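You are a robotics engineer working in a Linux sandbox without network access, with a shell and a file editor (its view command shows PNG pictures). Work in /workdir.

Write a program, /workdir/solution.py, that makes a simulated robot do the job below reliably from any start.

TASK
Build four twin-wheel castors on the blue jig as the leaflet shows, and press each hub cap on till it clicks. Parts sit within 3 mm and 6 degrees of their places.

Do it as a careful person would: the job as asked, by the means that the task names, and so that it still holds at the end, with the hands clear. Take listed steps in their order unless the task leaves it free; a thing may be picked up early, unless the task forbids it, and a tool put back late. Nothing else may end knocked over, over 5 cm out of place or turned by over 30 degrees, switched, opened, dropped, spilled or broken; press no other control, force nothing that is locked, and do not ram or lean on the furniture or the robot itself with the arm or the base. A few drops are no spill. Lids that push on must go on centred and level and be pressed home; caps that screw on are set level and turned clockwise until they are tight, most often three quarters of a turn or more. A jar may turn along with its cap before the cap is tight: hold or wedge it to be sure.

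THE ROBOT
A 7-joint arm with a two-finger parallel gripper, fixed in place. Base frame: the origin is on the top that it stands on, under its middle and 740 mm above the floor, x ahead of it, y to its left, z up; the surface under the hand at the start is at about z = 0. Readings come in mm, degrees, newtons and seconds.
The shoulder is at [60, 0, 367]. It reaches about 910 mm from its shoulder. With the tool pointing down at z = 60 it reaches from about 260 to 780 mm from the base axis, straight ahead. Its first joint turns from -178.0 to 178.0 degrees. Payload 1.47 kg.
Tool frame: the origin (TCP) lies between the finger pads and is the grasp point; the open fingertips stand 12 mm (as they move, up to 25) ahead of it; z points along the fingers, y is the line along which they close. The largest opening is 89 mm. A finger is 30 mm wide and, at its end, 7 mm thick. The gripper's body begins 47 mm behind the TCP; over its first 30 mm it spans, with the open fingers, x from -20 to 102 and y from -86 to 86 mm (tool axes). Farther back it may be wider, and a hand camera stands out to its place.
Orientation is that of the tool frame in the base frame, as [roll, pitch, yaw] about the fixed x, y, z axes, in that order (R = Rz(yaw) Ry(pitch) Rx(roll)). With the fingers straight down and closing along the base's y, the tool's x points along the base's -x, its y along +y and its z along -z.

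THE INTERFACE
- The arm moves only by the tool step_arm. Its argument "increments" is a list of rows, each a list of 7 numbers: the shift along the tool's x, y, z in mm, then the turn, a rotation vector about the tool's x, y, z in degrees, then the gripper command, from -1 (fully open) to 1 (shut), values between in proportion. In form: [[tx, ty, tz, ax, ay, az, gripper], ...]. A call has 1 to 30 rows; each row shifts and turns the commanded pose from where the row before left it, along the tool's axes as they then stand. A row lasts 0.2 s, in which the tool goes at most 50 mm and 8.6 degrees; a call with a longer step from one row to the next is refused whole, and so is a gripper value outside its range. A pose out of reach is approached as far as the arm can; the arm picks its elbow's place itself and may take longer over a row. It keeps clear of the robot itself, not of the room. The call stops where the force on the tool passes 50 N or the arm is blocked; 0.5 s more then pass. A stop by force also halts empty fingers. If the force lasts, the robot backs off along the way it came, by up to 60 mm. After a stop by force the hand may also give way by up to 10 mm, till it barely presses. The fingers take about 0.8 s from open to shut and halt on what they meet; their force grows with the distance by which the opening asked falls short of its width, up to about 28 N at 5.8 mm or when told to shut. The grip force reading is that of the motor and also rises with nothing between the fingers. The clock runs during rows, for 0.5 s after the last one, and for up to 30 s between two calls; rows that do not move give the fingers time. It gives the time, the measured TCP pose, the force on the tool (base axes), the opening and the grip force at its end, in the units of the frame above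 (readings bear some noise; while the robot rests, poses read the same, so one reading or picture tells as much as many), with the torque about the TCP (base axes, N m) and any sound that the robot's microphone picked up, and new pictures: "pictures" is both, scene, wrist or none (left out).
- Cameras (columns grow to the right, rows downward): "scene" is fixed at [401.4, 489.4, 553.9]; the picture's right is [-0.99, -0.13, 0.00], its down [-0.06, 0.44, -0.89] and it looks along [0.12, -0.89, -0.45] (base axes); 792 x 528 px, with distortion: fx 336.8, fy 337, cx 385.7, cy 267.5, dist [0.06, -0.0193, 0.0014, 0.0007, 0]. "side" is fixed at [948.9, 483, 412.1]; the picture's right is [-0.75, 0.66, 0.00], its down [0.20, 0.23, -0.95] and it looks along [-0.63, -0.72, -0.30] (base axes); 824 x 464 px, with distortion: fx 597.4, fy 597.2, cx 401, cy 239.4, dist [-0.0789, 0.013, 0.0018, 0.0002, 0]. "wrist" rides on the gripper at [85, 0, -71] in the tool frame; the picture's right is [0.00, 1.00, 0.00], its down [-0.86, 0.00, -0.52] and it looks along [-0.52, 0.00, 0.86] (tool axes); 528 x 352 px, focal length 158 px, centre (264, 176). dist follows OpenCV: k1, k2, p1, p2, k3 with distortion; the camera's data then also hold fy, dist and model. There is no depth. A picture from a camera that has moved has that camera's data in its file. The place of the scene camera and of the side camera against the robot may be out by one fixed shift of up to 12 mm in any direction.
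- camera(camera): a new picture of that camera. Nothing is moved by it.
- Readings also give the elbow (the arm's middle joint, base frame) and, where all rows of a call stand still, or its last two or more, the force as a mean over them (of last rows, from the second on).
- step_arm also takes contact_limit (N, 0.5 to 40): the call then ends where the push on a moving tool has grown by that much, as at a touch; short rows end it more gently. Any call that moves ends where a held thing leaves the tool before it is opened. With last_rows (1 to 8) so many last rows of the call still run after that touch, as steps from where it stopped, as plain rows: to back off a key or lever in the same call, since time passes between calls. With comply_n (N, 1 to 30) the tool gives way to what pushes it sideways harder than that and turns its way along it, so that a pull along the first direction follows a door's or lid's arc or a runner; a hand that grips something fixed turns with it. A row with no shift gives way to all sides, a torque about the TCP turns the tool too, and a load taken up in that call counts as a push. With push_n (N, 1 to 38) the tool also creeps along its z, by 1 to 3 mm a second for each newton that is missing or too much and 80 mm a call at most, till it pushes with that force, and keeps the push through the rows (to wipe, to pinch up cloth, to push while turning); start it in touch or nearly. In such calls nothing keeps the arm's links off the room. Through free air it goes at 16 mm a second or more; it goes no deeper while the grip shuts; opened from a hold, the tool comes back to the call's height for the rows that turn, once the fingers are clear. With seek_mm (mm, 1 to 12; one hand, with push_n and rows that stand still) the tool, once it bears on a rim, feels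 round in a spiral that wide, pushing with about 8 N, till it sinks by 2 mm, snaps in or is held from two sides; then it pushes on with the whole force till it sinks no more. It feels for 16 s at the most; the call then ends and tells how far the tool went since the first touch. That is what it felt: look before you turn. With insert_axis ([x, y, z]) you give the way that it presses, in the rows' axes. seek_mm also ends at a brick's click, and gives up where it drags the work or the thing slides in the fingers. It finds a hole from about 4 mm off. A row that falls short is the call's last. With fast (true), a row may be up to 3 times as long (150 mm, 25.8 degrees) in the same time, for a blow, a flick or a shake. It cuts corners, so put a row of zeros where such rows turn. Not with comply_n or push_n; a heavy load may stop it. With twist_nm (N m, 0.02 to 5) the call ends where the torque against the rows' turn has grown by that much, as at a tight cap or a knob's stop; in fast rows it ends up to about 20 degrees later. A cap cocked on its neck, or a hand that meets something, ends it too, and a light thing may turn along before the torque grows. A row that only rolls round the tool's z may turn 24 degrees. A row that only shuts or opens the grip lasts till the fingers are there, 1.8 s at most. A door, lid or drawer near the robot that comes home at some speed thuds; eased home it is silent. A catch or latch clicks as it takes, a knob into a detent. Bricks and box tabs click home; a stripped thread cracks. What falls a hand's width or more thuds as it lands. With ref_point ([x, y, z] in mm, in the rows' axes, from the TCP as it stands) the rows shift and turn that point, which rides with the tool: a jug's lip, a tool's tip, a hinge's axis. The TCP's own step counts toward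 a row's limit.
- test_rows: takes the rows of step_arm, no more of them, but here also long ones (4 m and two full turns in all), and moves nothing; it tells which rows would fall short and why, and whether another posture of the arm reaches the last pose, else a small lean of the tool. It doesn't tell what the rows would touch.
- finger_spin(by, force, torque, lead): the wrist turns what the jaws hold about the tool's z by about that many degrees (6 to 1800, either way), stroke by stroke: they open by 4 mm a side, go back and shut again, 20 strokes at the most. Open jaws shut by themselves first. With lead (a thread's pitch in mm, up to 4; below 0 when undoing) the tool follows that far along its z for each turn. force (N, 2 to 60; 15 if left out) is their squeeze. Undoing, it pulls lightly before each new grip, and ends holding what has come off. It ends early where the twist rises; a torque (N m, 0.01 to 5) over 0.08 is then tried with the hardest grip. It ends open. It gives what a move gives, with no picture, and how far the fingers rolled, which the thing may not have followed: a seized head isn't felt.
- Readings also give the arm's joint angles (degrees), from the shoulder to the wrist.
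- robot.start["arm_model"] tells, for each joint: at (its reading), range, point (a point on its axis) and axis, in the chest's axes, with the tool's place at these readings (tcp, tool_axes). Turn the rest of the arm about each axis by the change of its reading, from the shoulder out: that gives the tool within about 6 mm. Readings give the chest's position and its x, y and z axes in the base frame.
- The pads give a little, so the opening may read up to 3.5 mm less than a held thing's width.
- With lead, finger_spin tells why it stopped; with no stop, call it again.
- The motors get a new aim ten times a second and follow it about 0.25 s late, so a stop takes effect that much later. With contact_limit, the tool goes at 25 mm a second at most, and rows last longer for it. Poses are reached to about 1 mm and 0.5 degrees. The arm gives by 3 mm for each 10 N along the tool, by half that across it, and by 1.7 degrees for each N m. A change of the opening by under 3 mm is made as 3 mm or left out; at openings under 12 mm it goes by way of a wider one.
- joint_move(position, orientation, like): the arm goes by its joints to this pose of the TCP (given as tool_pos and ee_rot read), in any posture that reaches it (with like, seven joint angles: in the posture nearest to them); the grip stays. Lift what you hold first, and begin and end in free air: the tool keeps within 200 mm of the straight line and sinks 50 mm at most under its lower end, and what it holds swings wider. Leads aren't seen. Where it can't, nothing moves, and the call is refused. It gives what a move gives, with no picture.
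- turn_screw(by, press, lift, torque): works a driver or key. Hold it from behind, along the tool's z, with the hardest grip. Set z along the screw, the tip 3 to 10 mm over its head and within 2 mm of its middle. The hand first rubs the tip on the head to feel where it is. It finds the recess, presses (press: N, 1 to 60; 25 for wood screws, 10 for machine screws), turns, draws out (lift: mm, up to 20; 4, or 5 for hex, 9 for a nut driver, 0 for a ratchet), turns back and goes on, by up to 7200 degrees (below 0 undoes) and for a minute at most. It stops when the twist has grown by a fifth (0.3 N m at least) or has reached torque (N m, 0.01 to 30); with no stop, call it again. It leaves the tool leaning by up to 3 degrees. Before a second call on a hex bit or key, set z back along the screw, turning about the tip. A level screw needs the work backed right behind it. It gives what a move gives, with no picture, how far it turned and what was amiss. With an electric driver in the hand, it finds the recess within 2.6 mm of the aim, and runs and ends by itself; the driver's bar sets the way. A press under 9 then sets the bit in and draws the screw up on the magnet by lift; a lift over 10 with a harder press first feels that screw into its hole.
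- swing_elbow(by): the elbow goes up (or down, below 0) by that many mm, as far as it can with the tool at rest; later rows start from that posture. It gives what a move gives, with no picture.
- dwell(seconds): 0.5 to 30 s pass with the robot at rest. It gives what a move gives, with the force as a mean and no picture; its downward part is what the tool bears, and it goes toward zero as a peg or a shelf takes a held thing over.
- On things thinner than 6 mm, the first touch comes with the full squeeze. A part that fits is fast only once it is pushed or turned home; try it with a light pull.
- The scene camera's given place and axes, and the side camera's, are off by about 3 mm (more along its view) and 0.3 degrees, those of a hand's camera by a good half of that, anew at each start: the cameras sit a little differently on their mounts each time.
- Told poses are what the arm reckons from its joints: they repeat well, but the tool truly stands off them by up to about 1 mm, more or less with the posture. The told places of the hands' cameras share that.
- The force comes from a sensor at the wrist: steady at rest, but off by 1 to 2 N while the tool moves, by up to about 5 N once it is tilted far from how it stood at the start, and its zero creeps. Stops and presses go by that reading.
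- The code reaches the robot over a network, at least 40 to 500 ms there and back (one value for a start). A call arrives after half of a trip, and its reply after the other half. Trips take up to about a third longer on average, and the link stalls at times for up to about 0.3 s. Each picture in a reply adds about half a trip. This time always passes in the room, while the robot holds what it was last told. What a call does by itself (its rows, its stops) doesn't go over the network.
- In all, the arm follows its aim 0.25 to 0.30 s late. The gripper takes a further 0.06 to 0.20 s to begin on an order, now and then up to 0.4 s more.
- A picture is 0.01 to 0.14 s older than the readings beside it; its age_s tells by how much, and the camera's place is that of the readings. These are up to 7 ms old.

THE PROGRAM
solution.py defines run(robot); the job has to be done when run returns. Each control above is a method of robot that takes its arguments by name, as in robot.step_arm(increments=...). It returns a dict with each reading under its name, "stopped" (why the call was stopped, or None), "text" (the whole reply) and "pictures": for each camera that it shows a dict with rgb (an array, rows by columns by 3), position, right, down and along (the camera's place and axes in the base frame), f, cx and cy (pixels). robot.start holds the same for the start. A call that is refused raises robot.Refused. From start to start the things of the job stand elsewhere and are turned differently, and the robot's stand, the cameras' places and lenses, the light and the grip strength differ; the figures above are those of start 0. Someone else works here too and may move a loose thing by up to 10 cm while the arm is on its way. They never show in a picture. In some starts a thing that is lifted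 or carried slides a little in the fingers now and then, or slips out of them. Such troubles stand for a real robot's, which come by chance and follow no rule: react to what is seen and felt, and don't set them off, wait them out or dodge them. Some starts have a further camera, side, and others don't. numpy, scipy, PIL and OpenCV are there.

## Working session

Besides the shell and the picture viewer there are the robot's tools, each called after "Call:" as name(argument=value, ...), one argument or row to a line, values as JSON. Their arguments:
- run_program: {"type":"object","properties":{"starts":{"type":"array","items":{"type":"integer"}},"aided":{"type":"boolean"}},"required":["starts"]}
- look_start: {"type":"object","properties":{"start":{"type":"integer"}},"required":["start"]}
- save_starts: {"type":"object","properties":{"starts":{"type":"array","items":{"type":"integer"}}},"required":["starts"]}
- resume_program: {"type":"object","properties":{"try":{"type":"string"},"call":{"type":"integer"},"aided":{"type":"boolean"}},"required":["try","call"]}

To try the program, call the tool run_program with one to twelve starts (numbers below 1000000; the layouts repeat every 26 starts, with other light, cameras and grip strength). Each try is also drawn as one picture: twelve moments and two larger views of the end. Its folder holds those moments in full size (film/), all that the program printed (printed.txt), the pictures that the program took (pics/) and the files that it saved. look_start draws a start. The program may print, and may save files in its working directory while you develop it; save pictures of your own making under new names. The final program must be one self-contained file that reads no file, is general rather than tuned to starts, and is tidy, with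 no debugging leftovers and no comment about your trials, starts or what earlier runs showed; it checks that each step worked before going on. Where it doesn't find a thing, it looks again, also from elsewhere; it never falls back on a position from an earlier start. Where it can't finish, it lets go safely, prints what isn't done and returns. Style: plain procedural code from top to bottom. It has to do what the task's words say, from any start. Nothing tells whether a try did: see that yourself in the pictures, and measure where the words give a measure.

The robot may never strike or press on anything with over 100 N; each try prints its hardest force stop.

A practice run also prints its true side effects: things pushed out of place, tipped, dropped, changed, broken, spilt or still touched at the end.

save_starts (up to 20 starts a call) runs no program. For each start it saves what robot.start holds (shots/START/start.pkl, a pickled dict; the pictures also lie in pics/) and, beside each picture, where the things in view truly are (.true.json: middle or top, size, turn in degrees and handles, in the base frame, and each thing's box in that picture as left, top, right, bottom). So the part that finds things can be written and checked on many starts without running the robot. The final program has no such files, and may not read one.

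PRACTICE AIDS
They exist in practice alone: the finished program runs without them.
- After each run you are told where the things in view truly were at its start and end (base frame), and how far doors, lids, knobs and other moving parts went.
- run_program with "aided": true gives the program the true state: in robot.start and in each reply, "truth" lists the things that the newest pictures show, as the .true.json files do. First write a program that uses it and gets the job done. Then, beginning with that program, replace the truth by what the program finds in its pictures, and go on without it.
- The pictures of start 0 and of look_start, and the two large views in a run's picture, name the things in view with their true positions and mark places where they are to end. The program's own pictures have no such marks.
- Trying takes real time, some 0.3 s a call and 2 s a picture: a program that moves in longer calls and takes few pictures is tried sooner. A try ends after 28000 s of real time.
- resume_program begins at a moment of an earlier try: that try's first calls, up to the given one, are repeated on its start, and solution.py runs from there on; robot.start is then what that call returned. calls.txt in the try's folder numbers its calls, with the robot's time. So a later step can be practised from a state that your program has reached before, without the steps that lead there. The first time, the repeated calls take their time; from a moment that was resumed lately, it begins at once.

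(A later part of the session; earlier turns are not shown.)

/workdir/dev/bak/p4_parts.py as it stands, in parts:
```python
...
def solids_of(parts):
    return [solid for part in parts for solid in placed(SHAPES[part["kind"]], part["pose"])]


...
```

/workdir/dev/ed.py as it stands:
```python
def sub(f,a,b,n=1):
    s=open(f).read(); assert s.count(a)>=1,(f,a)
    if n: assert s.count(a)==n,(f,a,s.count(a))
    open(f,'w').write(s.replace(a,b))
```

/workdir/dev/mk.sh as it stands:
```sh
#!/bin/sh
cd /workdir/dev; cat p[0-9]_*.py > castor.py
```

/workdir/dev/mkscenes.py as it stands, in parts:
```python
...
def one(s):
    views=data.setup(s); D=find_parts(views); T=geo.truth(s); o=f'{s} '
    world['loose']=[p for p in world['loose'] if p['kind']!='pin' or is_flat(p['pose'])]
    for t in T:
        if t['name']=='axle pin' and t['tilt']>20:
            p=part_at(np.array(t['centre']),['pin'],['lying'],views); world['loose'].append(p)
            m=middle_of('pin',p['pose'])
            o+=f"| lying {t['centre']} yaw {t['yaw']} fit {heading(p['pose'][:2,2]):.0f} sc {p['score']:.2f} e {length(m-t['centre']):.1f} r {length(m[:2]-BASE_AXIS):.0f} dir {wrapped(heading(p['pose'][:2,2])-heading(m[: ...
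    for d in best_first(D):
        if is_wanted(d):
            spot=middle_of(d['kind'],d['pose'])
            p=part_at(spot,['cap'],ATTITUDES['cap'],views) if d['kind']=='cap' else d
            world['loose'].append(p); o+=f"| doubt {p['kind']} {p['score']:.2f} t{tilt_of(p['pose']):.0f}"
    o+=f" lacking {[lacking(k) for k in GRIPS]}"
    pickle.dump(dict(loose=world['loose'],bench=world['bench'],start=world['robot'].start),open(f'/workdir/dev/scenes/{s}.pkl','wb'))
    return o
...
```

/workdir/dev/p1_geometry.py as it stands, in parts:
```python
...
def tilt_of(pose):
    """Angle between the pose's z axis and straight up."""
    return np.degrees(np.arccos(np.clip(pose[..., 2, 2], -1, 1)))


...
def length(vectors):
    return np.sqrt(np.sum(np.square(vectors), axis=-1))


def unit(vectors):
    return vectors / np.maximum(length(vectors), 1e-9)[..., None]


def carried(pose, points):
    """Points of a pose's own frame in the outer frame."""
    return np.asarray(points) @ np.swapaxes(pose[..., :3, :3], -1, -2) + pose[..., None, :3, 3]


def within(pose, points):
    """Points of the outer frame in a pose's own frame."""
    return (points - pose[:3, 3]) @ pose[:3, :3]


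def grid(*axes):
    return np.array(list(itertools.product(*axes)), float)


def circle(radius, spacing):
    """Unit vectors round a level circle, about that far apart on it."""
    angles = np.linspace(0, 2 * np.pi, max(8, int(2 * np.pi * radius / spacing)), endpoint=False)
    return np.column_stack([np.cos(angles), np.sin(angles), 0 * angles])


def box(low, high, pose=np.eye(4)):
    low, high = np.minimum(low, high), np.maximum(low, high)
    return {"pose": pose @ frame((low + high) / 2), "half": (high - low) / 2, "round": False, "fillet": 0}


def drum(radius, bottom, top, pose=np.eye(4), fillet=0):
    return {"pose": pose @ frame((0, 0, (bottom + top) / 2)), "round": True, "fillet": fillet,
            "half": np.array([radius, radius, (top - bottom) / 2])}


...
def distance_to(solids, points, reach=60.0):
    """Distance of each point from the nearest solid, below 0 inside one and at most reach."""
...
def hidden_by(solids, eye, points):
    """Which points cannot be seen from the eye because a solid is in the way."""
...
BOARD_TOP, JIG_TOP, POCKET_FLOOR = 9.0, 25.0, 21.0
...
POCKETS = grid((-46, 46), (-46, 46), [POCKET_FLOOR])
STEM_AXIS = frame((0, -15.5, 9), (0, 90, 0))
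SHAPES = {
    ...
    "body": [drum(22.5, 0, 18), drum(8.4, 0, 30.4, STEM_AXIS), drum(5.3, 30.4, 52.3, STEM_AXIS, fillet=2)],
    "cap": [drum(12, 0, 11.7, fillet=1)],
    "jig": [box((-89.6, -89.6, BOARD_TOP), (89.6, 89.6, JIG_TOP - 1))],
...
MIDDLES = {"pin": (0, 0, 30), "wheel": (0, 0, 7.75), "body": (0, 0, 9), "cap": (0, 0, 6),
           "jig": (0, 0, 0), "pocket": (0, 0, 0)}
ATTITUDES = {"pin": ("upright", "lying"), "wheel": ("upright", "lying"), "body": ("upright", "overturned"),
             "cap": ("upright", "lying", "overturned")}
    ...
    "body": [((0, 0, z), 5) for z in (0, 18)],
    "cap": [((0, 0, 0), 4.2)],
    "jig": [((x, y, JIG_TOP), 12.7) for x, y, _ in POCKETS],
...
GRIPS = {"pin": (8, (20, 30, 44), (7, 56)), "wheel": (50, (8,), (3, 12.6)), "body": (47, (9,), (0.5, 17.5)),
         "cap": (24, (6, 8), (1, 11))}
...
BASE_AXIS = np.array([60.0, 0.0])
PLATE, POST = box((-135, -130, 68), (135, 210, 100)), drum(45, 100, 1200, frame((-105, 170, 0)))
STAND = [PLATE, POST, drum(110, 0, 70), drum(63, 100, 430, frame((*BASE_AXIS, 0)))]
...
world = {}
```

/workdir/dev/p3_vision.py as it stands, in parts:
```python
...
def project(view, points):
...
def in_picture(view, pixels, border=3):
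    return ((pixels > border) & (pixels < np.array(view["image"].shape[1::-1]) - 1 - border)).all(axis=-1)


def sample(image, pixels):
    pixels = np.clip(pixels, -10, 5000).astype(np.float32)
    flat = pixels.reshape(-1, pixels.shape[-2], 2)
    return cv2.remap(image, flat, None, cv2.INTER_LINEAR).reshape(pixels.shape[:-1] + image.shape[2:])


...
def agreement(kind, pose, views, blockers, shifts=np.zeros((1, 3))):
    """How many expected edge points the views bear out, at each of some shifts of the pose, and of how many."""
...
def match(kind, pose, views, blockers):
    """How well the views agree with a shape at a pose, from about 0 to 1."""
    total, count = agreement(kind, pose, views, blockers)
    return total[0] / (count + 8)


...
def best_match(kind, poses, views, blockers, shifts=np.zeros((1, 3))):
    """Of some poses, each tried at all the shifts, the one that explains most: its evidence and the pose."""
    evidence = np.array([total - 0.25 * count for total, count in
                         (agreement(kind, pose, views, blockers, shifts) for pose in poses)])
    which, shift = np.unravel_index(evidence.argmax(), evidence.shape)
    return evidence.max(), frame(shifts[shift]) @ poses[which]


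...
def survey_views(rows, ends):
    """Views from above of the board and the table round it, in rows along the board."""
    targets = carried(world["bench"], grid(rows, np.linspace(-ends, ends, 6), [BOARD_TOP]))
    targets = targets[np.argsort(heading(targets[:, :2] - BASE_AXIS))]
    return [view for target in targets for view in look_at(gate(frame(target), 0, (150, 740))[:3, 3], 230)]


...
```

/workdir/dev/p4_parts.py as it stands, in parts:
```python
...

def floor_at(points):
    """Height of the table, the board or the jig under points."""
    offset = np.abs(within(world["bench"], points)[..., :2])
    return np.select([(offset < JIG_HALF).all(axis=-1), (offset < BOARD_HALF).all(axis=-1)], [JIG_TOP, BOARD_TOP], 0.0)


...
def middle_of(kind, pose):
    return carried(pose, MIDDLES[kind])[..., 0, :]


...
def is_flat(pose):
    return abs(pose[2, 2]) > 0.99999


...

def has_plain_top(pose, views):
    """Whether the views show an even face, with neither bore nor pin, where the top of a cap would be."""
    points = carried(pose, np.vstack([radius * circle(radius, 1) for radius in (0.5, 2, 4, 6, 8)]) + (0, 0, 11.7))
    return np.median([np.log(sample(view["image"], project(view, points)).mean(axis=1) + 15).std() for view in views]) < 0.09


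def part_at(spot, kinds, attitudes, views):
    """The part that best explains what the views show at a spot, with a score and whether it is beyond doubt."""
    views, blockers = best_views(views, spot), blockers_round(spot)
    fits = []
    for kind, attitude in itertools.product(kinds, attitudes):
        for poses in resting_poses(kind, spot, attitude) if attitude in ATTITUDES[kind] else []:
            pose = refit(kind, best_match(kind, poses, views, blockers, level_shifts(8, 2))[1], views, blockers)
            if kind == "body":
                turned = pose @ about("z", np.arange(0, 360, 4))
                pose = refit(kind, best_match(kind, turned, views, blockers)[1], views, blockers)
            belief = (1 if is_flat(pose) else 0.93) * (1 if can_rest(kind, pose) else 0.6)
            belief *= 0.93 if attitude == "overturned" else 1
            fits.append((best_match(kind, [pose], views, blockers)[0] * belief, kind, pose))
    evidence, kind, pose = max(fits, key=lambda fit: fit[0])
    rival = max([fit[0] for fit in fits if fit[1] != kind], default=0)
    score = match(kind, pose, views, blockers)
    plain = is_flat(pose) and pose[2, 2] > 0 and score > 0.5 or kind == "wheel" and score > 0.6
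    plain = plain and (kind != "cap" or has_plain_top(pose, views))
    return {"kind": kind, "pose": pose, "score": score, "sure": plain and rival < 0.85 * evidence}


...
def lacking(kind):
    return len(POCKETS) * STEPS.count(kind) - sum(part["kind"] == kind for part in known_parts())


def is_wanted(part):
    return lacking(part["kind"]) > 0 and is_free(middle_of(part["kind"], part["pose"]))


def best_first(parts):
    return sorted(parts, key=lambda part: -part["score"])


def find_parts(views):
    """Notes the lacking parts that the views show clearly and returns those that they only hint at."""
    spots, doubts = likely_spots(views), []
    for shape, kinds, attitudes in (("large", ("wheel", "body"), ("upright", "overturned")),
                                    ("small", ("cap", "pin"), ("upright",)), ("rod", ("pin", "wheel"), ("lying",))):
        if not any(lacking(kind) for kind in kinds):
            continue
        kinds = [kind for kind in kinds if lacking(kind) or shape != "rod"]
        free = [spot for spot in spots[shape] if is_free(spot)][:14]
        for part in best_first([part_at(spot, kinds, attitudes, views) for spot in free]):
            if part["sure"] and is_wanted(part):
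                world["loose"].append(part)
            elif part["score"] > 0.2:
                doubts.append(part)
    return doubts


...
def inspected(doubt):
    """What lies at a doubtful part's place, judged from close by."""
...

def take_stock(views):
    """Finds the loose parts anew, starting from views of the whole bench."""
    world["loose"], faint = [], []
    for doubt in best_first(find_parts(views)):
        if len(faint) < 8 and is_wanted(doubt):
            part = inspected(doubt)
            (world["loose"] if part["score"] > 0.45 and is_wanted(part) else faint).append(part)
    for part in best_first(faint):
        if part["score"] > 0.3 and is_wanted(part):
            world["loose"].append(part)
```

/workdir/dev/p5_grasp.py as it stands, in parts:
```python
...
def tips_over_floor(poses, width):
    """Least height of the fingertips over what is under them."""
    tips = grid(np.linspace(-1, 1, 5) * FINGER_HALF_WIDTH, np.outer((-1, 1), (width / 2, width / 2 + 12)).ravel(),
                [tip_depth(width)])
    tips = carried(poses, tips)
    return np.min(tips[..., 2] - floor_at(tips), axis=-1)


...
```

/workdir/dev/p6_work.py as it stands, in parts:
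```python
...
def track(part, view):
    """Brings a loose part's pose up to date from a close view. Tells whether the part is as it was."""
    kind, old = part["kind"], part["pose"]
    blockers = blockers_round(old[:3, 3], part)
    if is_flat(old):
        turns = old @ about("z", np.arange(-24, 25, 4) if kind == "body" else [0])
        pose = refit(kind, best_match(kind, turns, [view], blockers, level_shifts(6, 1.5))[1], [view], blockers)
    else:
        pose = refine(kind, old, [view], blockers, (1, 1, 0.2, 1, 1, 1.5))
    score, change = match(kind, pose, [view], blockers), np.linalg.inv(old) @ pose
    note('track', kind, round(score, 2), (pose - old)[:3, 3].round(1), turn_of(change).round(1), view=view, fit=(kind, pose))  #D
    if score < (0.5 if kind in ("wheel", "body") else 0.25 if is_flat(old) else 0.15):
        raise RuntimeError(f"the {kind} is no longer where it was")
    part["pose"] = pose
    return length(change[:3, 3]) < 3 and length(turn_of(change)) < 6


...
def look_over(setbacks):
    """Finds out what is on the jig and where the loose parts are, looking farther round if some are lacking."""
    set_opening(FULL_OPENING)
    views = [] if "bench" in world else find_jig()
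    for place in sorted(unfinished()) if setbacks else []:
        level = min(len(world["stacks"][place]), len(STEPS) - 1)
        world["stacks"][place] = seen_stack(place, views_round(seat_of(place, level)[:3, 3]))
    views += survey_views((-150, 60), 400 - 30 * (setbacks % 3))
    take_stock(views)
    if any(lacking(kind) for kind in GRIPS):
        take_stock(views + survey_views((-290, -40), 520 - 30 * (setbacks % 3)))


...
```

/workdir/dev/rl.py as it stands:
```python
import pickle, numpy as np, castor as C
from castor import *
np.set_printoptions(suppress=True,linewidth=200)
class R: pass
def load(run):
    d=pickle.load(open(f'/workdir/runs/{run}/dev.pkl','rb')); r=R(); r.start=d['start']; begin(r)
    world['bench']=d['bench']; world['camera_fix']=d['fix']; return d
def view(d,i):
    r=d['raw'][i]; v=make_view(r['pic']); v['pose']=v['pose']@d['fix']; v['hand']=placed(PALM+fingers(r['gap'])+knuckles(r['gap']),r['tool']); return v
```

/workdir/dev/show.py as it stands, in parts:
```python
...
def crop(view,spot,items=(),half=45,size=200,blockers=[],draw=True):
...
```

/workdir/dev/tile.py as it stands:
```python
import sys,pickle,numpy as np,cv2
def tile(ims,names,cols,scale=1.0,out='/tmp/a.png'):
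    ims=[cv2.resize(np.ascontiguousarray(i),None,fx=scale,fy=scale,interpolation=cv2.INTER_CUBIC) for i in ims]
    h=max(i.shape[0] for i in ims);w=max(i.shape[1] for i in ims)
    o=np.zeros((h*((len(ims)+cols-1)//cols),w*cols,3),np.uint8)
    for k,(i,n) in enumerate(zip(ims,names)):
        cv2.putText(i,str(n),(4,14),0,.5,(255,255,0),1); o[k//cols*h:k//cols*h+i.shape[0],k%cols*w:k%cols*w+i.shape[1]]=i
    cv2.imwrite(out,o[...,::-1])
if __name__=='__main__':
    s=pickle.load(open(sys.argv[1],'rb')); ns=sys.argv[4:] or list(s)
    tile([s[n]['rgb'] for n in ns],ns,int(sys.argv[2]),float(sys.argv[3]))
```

View /tmp/a.png

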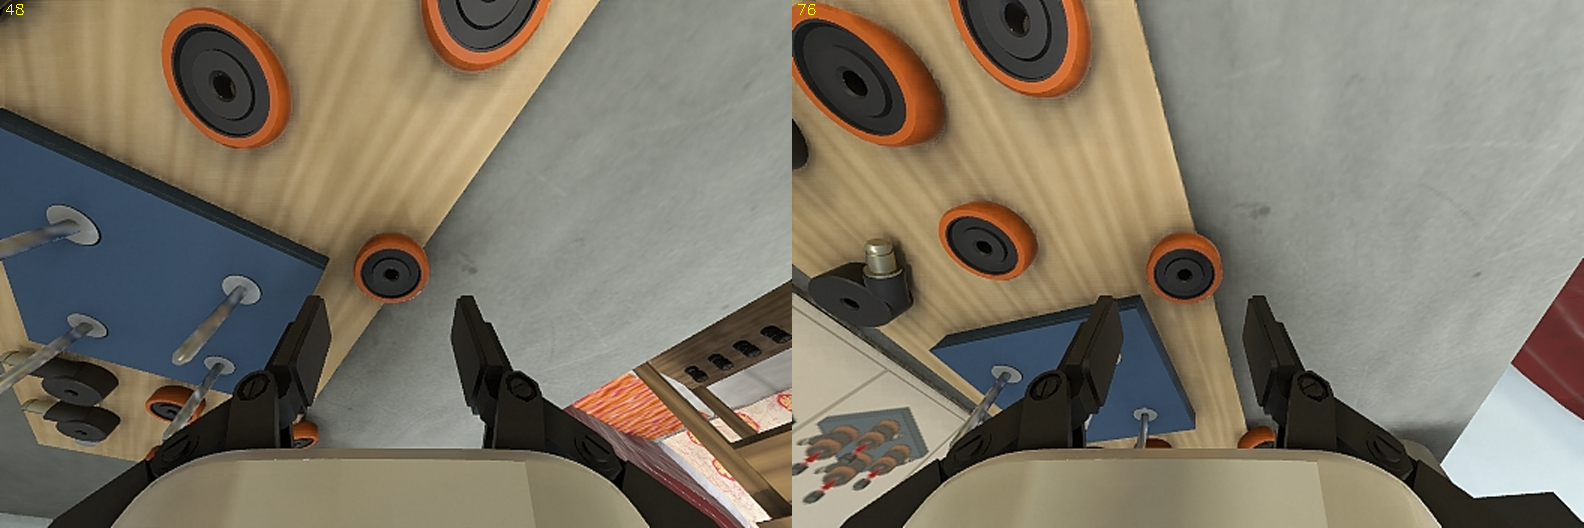

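```bash
cd /workdir/dev; python3 - <<'E'
from ed import sub
sub('p1_geometry.py','"cap": [((0, 0, 0), 4.2)],','"cap": [((0, 0, 0), 4.2), ((0, 0, 11.7), 11.2)],')
sub('p1_geometry.py','box((-135, -130, 68), (135, 210, 100))','box((-138, -133, 68), (138, 213, 102))')
f='p4_parts.py'
sub(f,'''def floor_at(points):
    """Height of the table, the board or the jig under points."""
    offset = np.abs(within(world["bench"], points)[..., :2])
''','''def floor_at(points, margin=0):
    """Height of the table, the board or the jig under points; board and jig count as wider by the margin."""
    offset = np.abs(within(world["bench"], points)[..., :2]) - margin
''')
sub(f,'''def part_at(spot''','''def warmth_at(view, points):
    """How much redder than blue a view is at those of some points that it shows."""
    pixels = project(view, points)
    light = np.log(sample(view["image"], pixels) + 10)
    return (light[:, 0] - light[:, 2])[in_picture(view, pixels) & ~hidden_by(view["hand"] + STAND, view["pose"][:3, 3], points)]


def colour_match(kind, pose, views):
    """From 0 to 1, whether a cap at a pose is grey as it should be, not wooden or blue. Other parts pass."""
    if kind != "cap":
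        return 1
    board = carried(world["bench"], grid(np.arange(-130, 131, 20), np.outer((-1, 1), range(100, 361, 20)).ravel(), [BOARD_TOP]))
    core = carried(pose, np.vstack([radius * circle(radius, 2) + (0, 0, z) for radius, z in grid((3, 6, 8.5), (3, 6, 9))]))
    shades = [warmth_at(view, core) - np.median(wood) for view in views if len(wood := warmth_at(view, board))]
    shades = np.concatenate(shades + [[-0.4]])
    return min(1, np.mean((shades > -0.58) & (shades < -0.17)) / 0.8) ** 2


def part_at(spot''')
sub(f,'''            belief *= 0.93 if attitude == "overturned" else 1
''','''            belief *= (0.93 if attitude == "overturned" else 1) * colour_match(kind, pose, views)
''')
sub(f,"fits.append((best_match(kind, [pose], views, blockers)[0] * belief, kind, pose))","""total, count = agreement(kind, pose, views, blockers)
            fits.append(((total[0] - (0.1 if kind == "cap" and len(kinds) == 1 else 0.25) * count) * belief, kind, pose))""")
sub(f,"    score = match(kind, pose, views, blockers)\n","    score = match(kind, pose, views, blockers) * colour_match(kind, pose, views)\n")
s=open(f).read(); i=s.index('def take_stock')
s=s[:i]+'''def take_stock(views, setbacks):
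    """Finds the loose parts anew: on and near the board and, if some are lacking, farther out on the table."""
    world["loose"], faint = [], []
    for rows, ends in (((-150, 60), 400), ((-290, -40), 520)):
        if any(lacking(kind) for kind in GRIPS):
            views = views + survey_views(rows, ends - 30 * (setbacks % 3))
            limit = len(faint) + 6
            for doubt in best_first(find_parts(views)):
                spot = middle_of(doubt["kind"], doubt["pose"])
                if len(faint) < limit and is_wanted(doubt) and distance_to(solids_of(faint), spot[None])[0] > 0:
                    part = inspected(doubt)
                    (world["loose"] if part["score"] > 0.4 and is_wanted(part) else faint).append(part)
    for part in faint:
        part["score"] -= 0.03 * sum(length((failed - part["pose"])[:3, 3]) < 50 for failed in world["failed"])
    for part in best_first(faint):
        if part["score"] > (0.17 if part["kind"] == "cap" else 0.28) and is_wanted(part):
            world["loose"].append(part)
'''
open(f,'w').write(s)
sub(f,'''elif part["score"] > 0.2:''','''elif part["score"] > (0.12 if part["kind"] == "cap" else 0.2):''')
f='p5_grasp.py'
sub(f,"(width / 2, width / 2 + 12)).ravel(),","width / 2 + np.array([0, 7, 14])).ravel(),")
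sub(f,"floor_at(tips), axis","floor_at(tips, 3), axis")
f='p6_work.py'
sub(f,'''    views += survey_views((-150, 60), 400 - 30 * (setbacks % 3))
    take_stock(views)
    if any(lacking(kind) for kind in GRIPS):
        take_stock(views + survey_views((-290, -40), 520 - 30 * (setbacks % 3)))
''','''    take_stock(views, setbacks)
''')
sub(f,'''"""Finds out what is on the jig and where the loose parts are, looking farther round if some are lacking."""''','''"""Finds out what is on the jig and where the loose parts are."""''')
sub(f,'score, change = match(kind, pose, [view], blockers), np.linalg.inv(old) @ pose','score, change = match(kind, pose, [view], blockers) * colour_match(kind, pose, [view]), np.linalg.inv(old) @ pose')
sub(f,'0.25 if is_flat(old) else 0.15','0.25 if kind == "pin" else 0.1')
E
./mk.sh; cat > t_insp.py <<'E'
from rl import *
import glob,sys
from multiprocessing import Pool
cv2.setNumThreads(1)
def one(f):
    run=f.split('/')[-2]; d=load(run); seen=set(); o=[]
    for e in d['log']:
        if e[1]=='insp' and e[3]['kind']=='cap':
            (a,b),_,dd,p=e; views=[view(d,i) for i in range(a,b)]
            pos=within(d['bench'],middle_of('cap',p['pose'])); key=tuple((pos[:2]//20))
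            if key in seen and not (pos[0]>140 and pos[1]>350): continue
            seen.add(key)
            spot=middle_of(dd['kind'],dd['pose']); q=part_at(spot,['cap','pin'],['upright'],views)
            if q['kind']!='pin': q=part_at(spot,['cap'],ATTITUDES['cap'],views)
            o.append(f"{run} {a} {pos.round()} t {tilt_of(p['pose']):.0f} {p['score']:.2f} -> {q['kind']} t {tilt_of(q['pose']):.0f} {q['score']:.2f} col {colour_match('cap',q['pose'],views):.2f} d {length(middle_of('cap',q['pose'])-middle_of('cap',p['pose'])):.1f}")
    return '\n'.join(o)
with Pool(2) as P:
    for o in P.imap(one,sorted(glob.glob('/workdir/runs/02[12]*/dev.pkl'))): print(o)
E
OMP_NUM_THREADS=1 python3 t_insp.py
```

```text
021_start27 15 [140. 376.  11.] t 34 0.61 -> cap t 33 0.57 col 1.00 d 0.1
021_start27 112 [ 41. 200.  15.] t 0 0.54 -> cap t 0 0.60 col 1.00 d 0.2
021_start36 15 [ -12. -375.   12.] t 47 0.69 -> cap t 47 0.63 col 1.00 d 0.2
021_start36 18 [ 16. 375.  12.] t 45 0.54 -> cap t 43 0.55 col 1.00 d 0.1
021_start36 21 [ 145. -322.   11.] t 35 0.51 -> cap t 41 0.52 col 1.00 d 0.7
021_start36 24 [125. 357.   6.] t 0 0.21 -> cap t 27 0.03 col 0.17 d 13.5
021_start36 27 [ 127. -359.    6.] t 0 0.29 -> cap t 87 0.01 col 0.06 d 16.0
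021_start36 30 [-91.  77.  38.] t 81 0.29 -> cap t 33 0.00 col 0.01 d 4.2
021_start36 33 [-155.  231.   12.] t 83 0.52 -> cap t 88 0.47 col 1.00 d 1.6
021_start36 89 [-81. 200.  15.] t 0 0.58 -> cap t 0 0.61 col 1.00 d 0.0
021_start36 97 [-40. 220.  15.] t 0 0.54 -> cap t 0 0.60 col 1.00 d 0.0
021_start36 105 [  40. -258.   15.] t 0 0.57 -> cap t 0 0.61 col 1.00 d 0.0
021_start36 113 [  39. -321.   15.] t 0 0.56 -> cap t 0 0.61 col 1.00 d 0.1
021_start43 15 [ 135. -375.   10.] t 37 0.65 -> cap t 37 0.63 col 1.00 d 0.2
021_start43 215 [  38. -320.   15.] t 0 0.49 -> cap t 0 0.56 col 1.00 d 0.3
022_start28 18 [-128.  357.    6.] t 0 0.28 -> cap t 40 0.00 col 0.00 d 17.2
022_start28 21 [144. 361.  12.] t 44 0.24 -> cap t 45 0.30 col 1.00 d 0.1
022_start28 24 [ 127. -305.   23.] t 54 0.28 -> cap t 180 0.00 col 0.00 d 19.0
022_start28 27 [-132. -358.   21.] t 92 0.35 -> cap t 87 0.02 col 0.07 d 0.4
022_start28 30 [ 128. -358.    6.] t 0 0.41 -> cap t 93 0.01 col 0.03 d 15.7
022_start28 129 [143. 361.  13.] t 42 0.31 -> cap t 45 0.35 col 1.00 d 0.8
022_start28 138 [-79. -66.  15.] t 0 0.25 -> cap t 56 0.01 col 0.05 d 24.2
022_start28 144 [-76. -11.  39.] t 116 0.27 -> cap t 50 0.01 col 0.10 d 6.0
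022_start28 147 [ 79. 357.   6.] t 0 0.22 -> cap t 133 0.03 col 0.22 d 19.4
022_start28 175 [143. 360.  13.] t 140 0.24 -> cap t 151 0.19 col 1.00 d 1.5
022_start28 178 [114. 357.   6.] t 0 0.26 -> cap t 50 0.06 col 0.39 d 18.9
022_start28 181 [-115. -364.   21.] t 93 0.36 -> cap t 33 0.00 col 0.01 d 12.6
022_start28 184 [82. 69. 15.] t 180 0.15 -> cap t 180 0.00 col 0.01 d 18.2
022_start28 190 [-92.  74.  38.] t 84 0.31 -> cap t 124 0.02 col 0.11 d 12.0
022_start28 214 [143. 361.  13.] t 41 0.28 -> cap t 43 0.30 col 1.00 d 0.3
022_start28 217 [ 76. -68.  36.] t 87 0.33 -> cap t 55 0.07 col 0.30 d 4.0
022_start28 226 [ 51. 358.   6.] t 0 0.23 -> cap t 91 0.01 col 0.04 d 16.0
022_start28 229 [  6. 357.   6.] t 0 0.20 -> cap t 45 0.00 col 0.00 d 16.5

022_start44 18 [  5. 377.  11.] t 33 0.58 -> cap t 37 0.54 col 1.00 d 0.9
022_start44 172 [ 37. 320.  15.] t 0 0.52 -> cap t 0 0.60 col 1.00 d 0.6
```

```bash
cd /workdir/dev; python3 - <<'E'
from rl import *
import tile,show
ims=[];names=[]
for run in ('021_start36','020_start10'):
  d=load(run)
  for (e) in d['log']:
    if e[1]=='insp' and e[3]['kind']=='cap' and 75<tilt_of(e[3]['pose'])<100 and e[3]['score']>0.4:
        (a,b),_,dd,p=e
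        for i in range(a,b):
            v=view(d,i); m=middle_of(p['kind'],p['pose'])
            ims+= [show.crop(v,m,[],half=25,size=250),show.crop(v,m,[(p['kind'],p['pose'])],half=25,size=250)]; names+=[i,f"{p['score']:.2f}"]
        break
tile.tile(ims,names,6)
E
```

```text
(no output)
```

View /tmp/a.png

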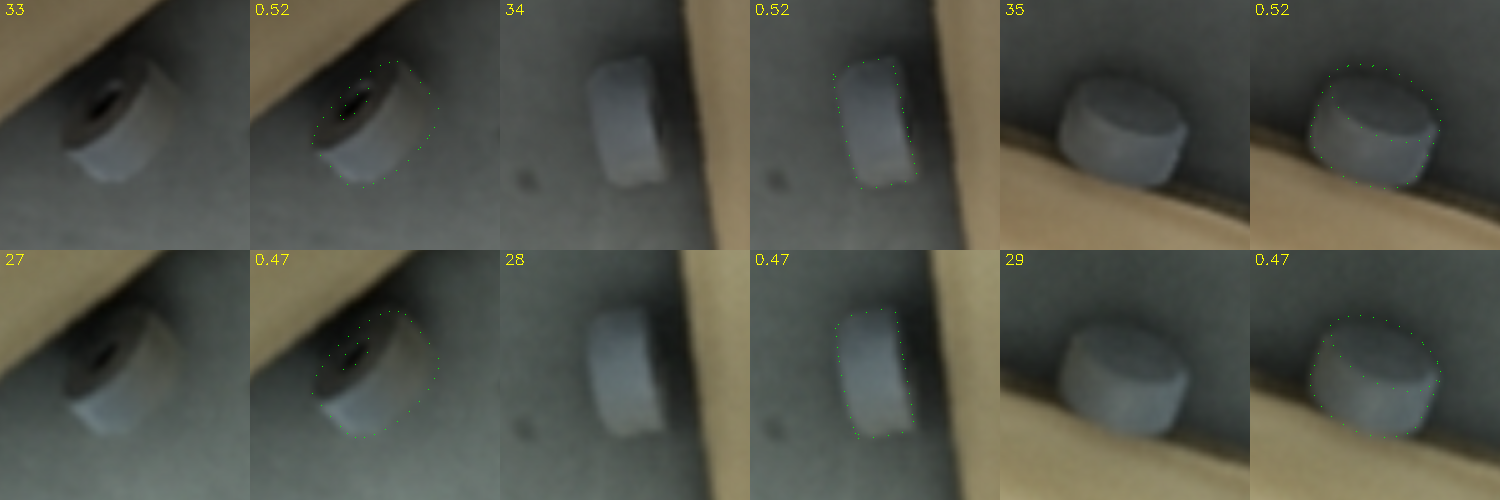

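```bash
cd /workdir/dev; python3 - <<'E'
from ed import sub
sub('p1_geometry.py','"cap": [((0, 0, 0), 4.2), ((0, 0, 11.7), 11.2)],','"cap": [((0, 0, 0), 4.2), ((0, 0, 0), 11.2), ((0, 0, 11.7), 11.2)],')
f='p4_parts.py'
sub(f,'''def has_plain_top(pose, views):
    """Whether the views show an even face, with neither bore nor pin, where the top of a cap would be."""
    points = carried(pose, np.vstack([radius * circle(radius, 1) for radius in (0.5, 2, 4, 6, 8)]) + (0, 0, 11.7))
    return np.median([np.log(sample(view["image"], project(view, points)).mean(axis=1) + 15).std() for view in views]) < 0.09
''','''def light_at(view, pose, radii, level):
    """The logarithm of a view's brightness on circles round a part's bore."""
    points = carried(pose, np.vstack([radius * circle(radius, 1) for radius in radii]) + (0, 0, level))
    return np.log(sample(view["image"], project(view, points)).mean(axis=1) + 15)


def has_plain_top(pose, views):
    """Whether the views show an even face, with neither bore nor pin, where the top of a cap would be."""
    return np.median([light_at(view, pose, (0.5, 2, 4, 6, 8), CAP_HEIGHT).std() for view in views]) < 0.09


def is_right_way_up(pose, views):
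    """Whether the faces of a cap that the views see are as its pose says: a dark bore below and none on top."""
    for view in views:
        facing = unit(within(pose, view["pose"][:3, 3]) - MIDDLES["cap"])[2]
        middle, ring = (light_at(view, pose, [radius], CAP_HEIGHT * (facing > 0)).mean() for radius in (1.5, 7.5))
        if abs(facing) > 0.4 and (ring - middle > 0.2) != (facing < 0):
            return False
    return True
''')
sub(f,'''            belief *= (0.93 if attitude == "overturned" else 1) * colour_match(kind, pose, views)
''','''            belief *= (0.93 if attitude == "overturned" else 1) * colour_match(kind, pose, views)
            belief *= 0.5 if kind == "cap" and not is_right_way_up(pose, views) else 1
''')
sub('p1_geometry.py','STEM_AXIS = frame','CAP_HEIGHT = 11.7\nSTEM_AXIS = frame')
sub('p1_geometry.py','drum(12, 0, 11.7,','drum(12, 0, CAP_HEIGHT,')
sub('p1_geometry.py','((0, 0, 11.7), 11.2)','((0, 0, CAP_HEIGHT), 11.2)')
E
./mk.sh; OMP_NUM_THREADS=1 python3 t_insp.py | awk '$(NF-4)>0.08'; sed -i 's/if is_wanted(d):/if is_wanted(d) and d["score"]>0.2:/' mkscenes.py;  OMP_NUM_THREADS=1 python3 mkscenes.py | sed 's/| lying[^|]*//g'
```

```text
021_start27 15 [140. 376.  11.] t 34 0.61 -> cap t 33 0.57 col 1.00 d 0.1
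021_start27 112 [ 41. 200.  15.] t 0 0.54 -> cap t 0 0.61 col 1.00 d 0.1
021_start36 15 [ -12. -375.   12.] t 47 0.69 -> cap t 47 0.64 col 1.00 d 0.2
021_start36 18 [ 16. 375.  12.] t 45 0.54 -> cap t 44 0.54 col 1.00 d 0.1
021_start36 21 [ 145. -322.   11.] t 35 0.51 -> cap t 41 0.53 col 1.00 d 0.7
021_start36 33 [-155.  231.   12.] t 83 0.52 -> cap t 60 0.37 col 1.00 d 2.7
021_start36 89 [-81. 200.  15.] t 0 0.58 -> cap t 0 0.63 col 1.00 d 0.1
021_start36 97 [-40. 220.  15.] t 0 0.54 -> cap t 0 0.61 col 1.00 d 0.0
021_start36 105 [  40. -258.   15.] t 0 0.57 -> cap t 0 0.63 col 1.00 d 0.1
021_start36 113 [  39. -321.   15.] t 0 0.56 -> cap t 0 0.62 col 1.00 d 0.1
021_start43 15 [ 135. -375.   10.] t 37 0.65 -> cap t 37 0.65 col 1.00 d 0.1
021_start43 215 [  38. -320.   15.] t 0 0.49 -> cap t 0 0.55 col 1.00 d 0.3
022_start28 21 [144. 361.  12.] t 44 0.24 -> cap t 45 0.30 col 1.00 d 0.2
022_start28 129 [143. 361.  13.] t 42 0.31 -> cap t 45 0.38 col 1.00 d 0.9
022_start28 175 [143. 360.  13.] t 140 0.24 -> cap t 0 0.24 col 1.00 d 6.9
022_start28 214 [143. 361.  13.] t 41 0.28 -> cap t 43 0.31 col 1.00 d 0.4
0 | doubt cap 0.67 t0 lacking [0, 0, 0, 0]
1 | doubt cap 0.49 t34 lacking [0, 0, 0, 0]
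2 | doubt cap 0.47 t42 lacking [0, 0, 0, 0]
3 | doubt cap 0.60 t35| doubt cap 0.47 t0 lacking [0, 0, 0, 0]
4 
5 
6 | doubt cap 0.60 t43 lacking [0, 0, 0, 0]
7  lacking [0, 0, 0, 0]
8  lacking [0, 0, 0, 0]
9  lacking [0, 0, 0, 0]
10 | doubt cap 0.50 t52| doubt pin 0.48 t0| doubt cap 0.41 t43| doubt cap 0.43 t135| doubt cap 0.55 t95 lacking [0, 0, 0, 0]
11  lacking [0, 0, 0, 0]
12 | doubt cap 0.55 t28 lacking [0, 0, 0, 0]
13  lacking [0, 0, 0, 0]
14  lacking [0, 0, 0, 0]
15 | doubt cap 0.68 t0| doubt cap 0.49 t44 lacking [0, 0, 0, 0]
16 | doubt cap 0.40 t42 lacking [0, 0, 0, 0]
17 | doubt cap 0.53 t38 lacking [0, 0, 0, 0]
18 | doubt cap 0.57 t39 lacking [0, 0, 0, 0]
19 
20 | doubt cap 0.73 t0 lacking [0, 0, 0, 0]
21 
22 | doubt cap 0.56 t30 lacking [0, 0, 0, 0]
23 
24 
25 | doubt cap 0.15 t0 lacking [0, 0, 0, 0]awk: cmd. line:1: (FILENAME=- FNR=34) fatal: attempt to access field -4
```

```bash
cd /workdir/dev; OMP_NUM_THREADS=1 timeout 560 python3 t_dry.py | cut -c1-140
```

```text
0 8s
1 10s
  stage cap [138. 373.   6.] t34 [8, 4, -26] -> [-260.   40.    6.] t30 [-4, -2, -30] cost 42
2 13s
  stage pin [-160.  354.   13.] t99 [-83, -49, -6] -> [-280.  -20.    3.] t15 [0, 0, 35] cost 69
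  stage cap [140. 360.   8.] t42 [-46, -20, -35] -> [-220.  240.    6.] t30 [6, 5, -50] cost 74
3 9s
  stage cap [-116.  373.    6.] t35 [12, 1, -5] -> [-200.  380.    6.] t30 [2, 0, -10] cost 25
4 9s
  stage pin [ 41. 377.  13.] t99 [22, 0, -1] -> [  29. -485.   13.] t99 [-134, -1, 1] cost 18
  stage pin [  29. -485.   13.] t99 [-135, 28, -27] -> [  80. -420.    3.] t15 [-5, -4, -45] cost 74
5 8s
  stage pin [-28. 385.  13.] t99 [17, -5, 18] -> [-160.  440.    3.] t15 [6, 7, -65] cost 72
6 10s
  wheel 3 NONE [([-145.0, -128.0, 7.0], 16)]
  stage cap [123. 371.   8.] t43 [45, -9, 9] -> [ 40. 320.  15.] t30 [-3, 0, 0] cost 29
7 8s
8 7s
9 8s
10 12s
  stage cap [-147.  232.   12.] t95 [-77, -14, -3] -> [-80. 200.  15.] t30 [61, -44, 24] cost 53
  stage cap [ 16. 370.   7.] t43 [12, -7, -19] -> [-220.  220.    6.] t30 [2, 1, -30] cost 50
  stage cap [ -11. -369.    9.] t52 [-77, 21, 5] -> [-220.   20.    6.] t30 [3, 0, 0] cost 30
  cap 3 NONE [([149.0, -322.0, 15.0], 135)]
11 8s
12 10s
  stage pin [-167.  279.   13.] t99 [-85, -39, -3] -> [-280.  300.    3.] t15 [-7, 6, 45] cost 72
  stage cap [ 33. 372.   6.] t28 [23, 5, -11] -> [-200.  280.    6.] t30 [2, 0, -10] cost 28
13 10s
  stage wheel [-143.  153.    8.] t18 [-138, -9, 24] -> [-220.  -20.   13.] t30 [0, 0, -10] cost 43
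14 7s
  cap 3 cost 62 [1, 0, -30] [-6, -3, -30]
15 11s
  stage pin [ 83. 391.  13.] t99 [25, 0, -1] -> [  29. -485.   13.] t99 [-134, -1, 1] cost 18
  stage pin [  29. -485.   13.] t99 [-135, 28, -28] -> [-280.  260.    3.] t15 [52, 38, -25] cost 75
  stage cap [-15. 370.   7.] t44 [20, -5, 13] -> [-200.  280.    6.] t30 [3, 0, 0] cost 29
16 9s
  stage cap [ 141. -325.    7.] t42 [3, -1, 12] -> [  40. -320.   15.] t30 [2, 0, 0] cost 34
17 10s
  stage cap [ 133. -372.    7.] t38 [-31, 4, 7] -> [-200. -420.    6.] t30 [-2, 0, 0] cost 22
18 15s
  stage pin [105. 388.  13.] t99 [73, -37, 12] -> [-240. -220.    3.] t15 [2, 2, -45] cost 72
  stage pin [ 54. 397.  13.] t99 [71, -37, 13] -> [-240. -220.    3.] t15 [2, 2, -45] cost 72
  stage wheel [-145.  168.    7.] t17 [40, -16, 32] -> [-200. -120.   12.] t30 [-3, 1, 20] cost 47
  stage cap [  6. 372.   7.] t39 [-103, 10, -2] -> [ 40. 320.  15.] t30 [2, -1, 20] cost 36
19 8s
  stage pin [-137.  395.   13.] t99 [8, -3, 19] -> [-260.  380.    3.] t15 [-4, -5, -65] cost 72
20 9s
  stage pin [  30. -388.   13.] t99 [-79, 38, 8] -> [-280.  120.    3.] t15 [0, 0, -45] cost 72
21 13s
  stage pin [  21. -384.   13.] t99 [-43, 27, 28] -> [ 100. -420.    3.] t15 [-7, -6, -45] cost 71
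  stage pin [ 99. 388.  13.] t99 [27, 0, -1] -> [-137.  459.   13.] t99 [135, 1, 1] cost 18
  stage pin [-137.  459.   13.] t99 [-45, -35, -35] -> [-240.  280.    3.] t15 [-3, 2, 35] cost 68
22 8s
  stage cap [ 19. 377.   5.] t30 [19, 0, 0] -> [-200.  280.    6.] t30 [2, 0, 0] cost 18
23 13s
  stage pin [  26. -386.   13.] t99 [-78, 38, 8] -> [-280.  180.    3.] t15 [-5, -4, -45] cost 72
  stage pin [ 17. 383.  13.] t99 [23, 8, -19] -> [-93. 207.  22.] t99 [-138, -14, 16] cost 38
  stage pin [-93. 207.  22.] t99 [43, 26, -29] -> [-280.   40.    3.] t15 [-6, 5, 45] cost 71
24 9s
  stage pin [-69. 384.  13.] t99 [13, -4, 18] -> [-280.  380.    3.] t15 [-6, -7, -65] cost 72
25 9s
  stage pin [ 48. 386.  13.] t99 [24, 0, -1] -> [-283.  219.   13.] t99 [-135, -1, 1] cost 18
  stage pin [-283.  219.   13.] t99 [-136, 27, -28] -> [-180.  440.    3.] t15 [4, 3, -45] cost 74
```

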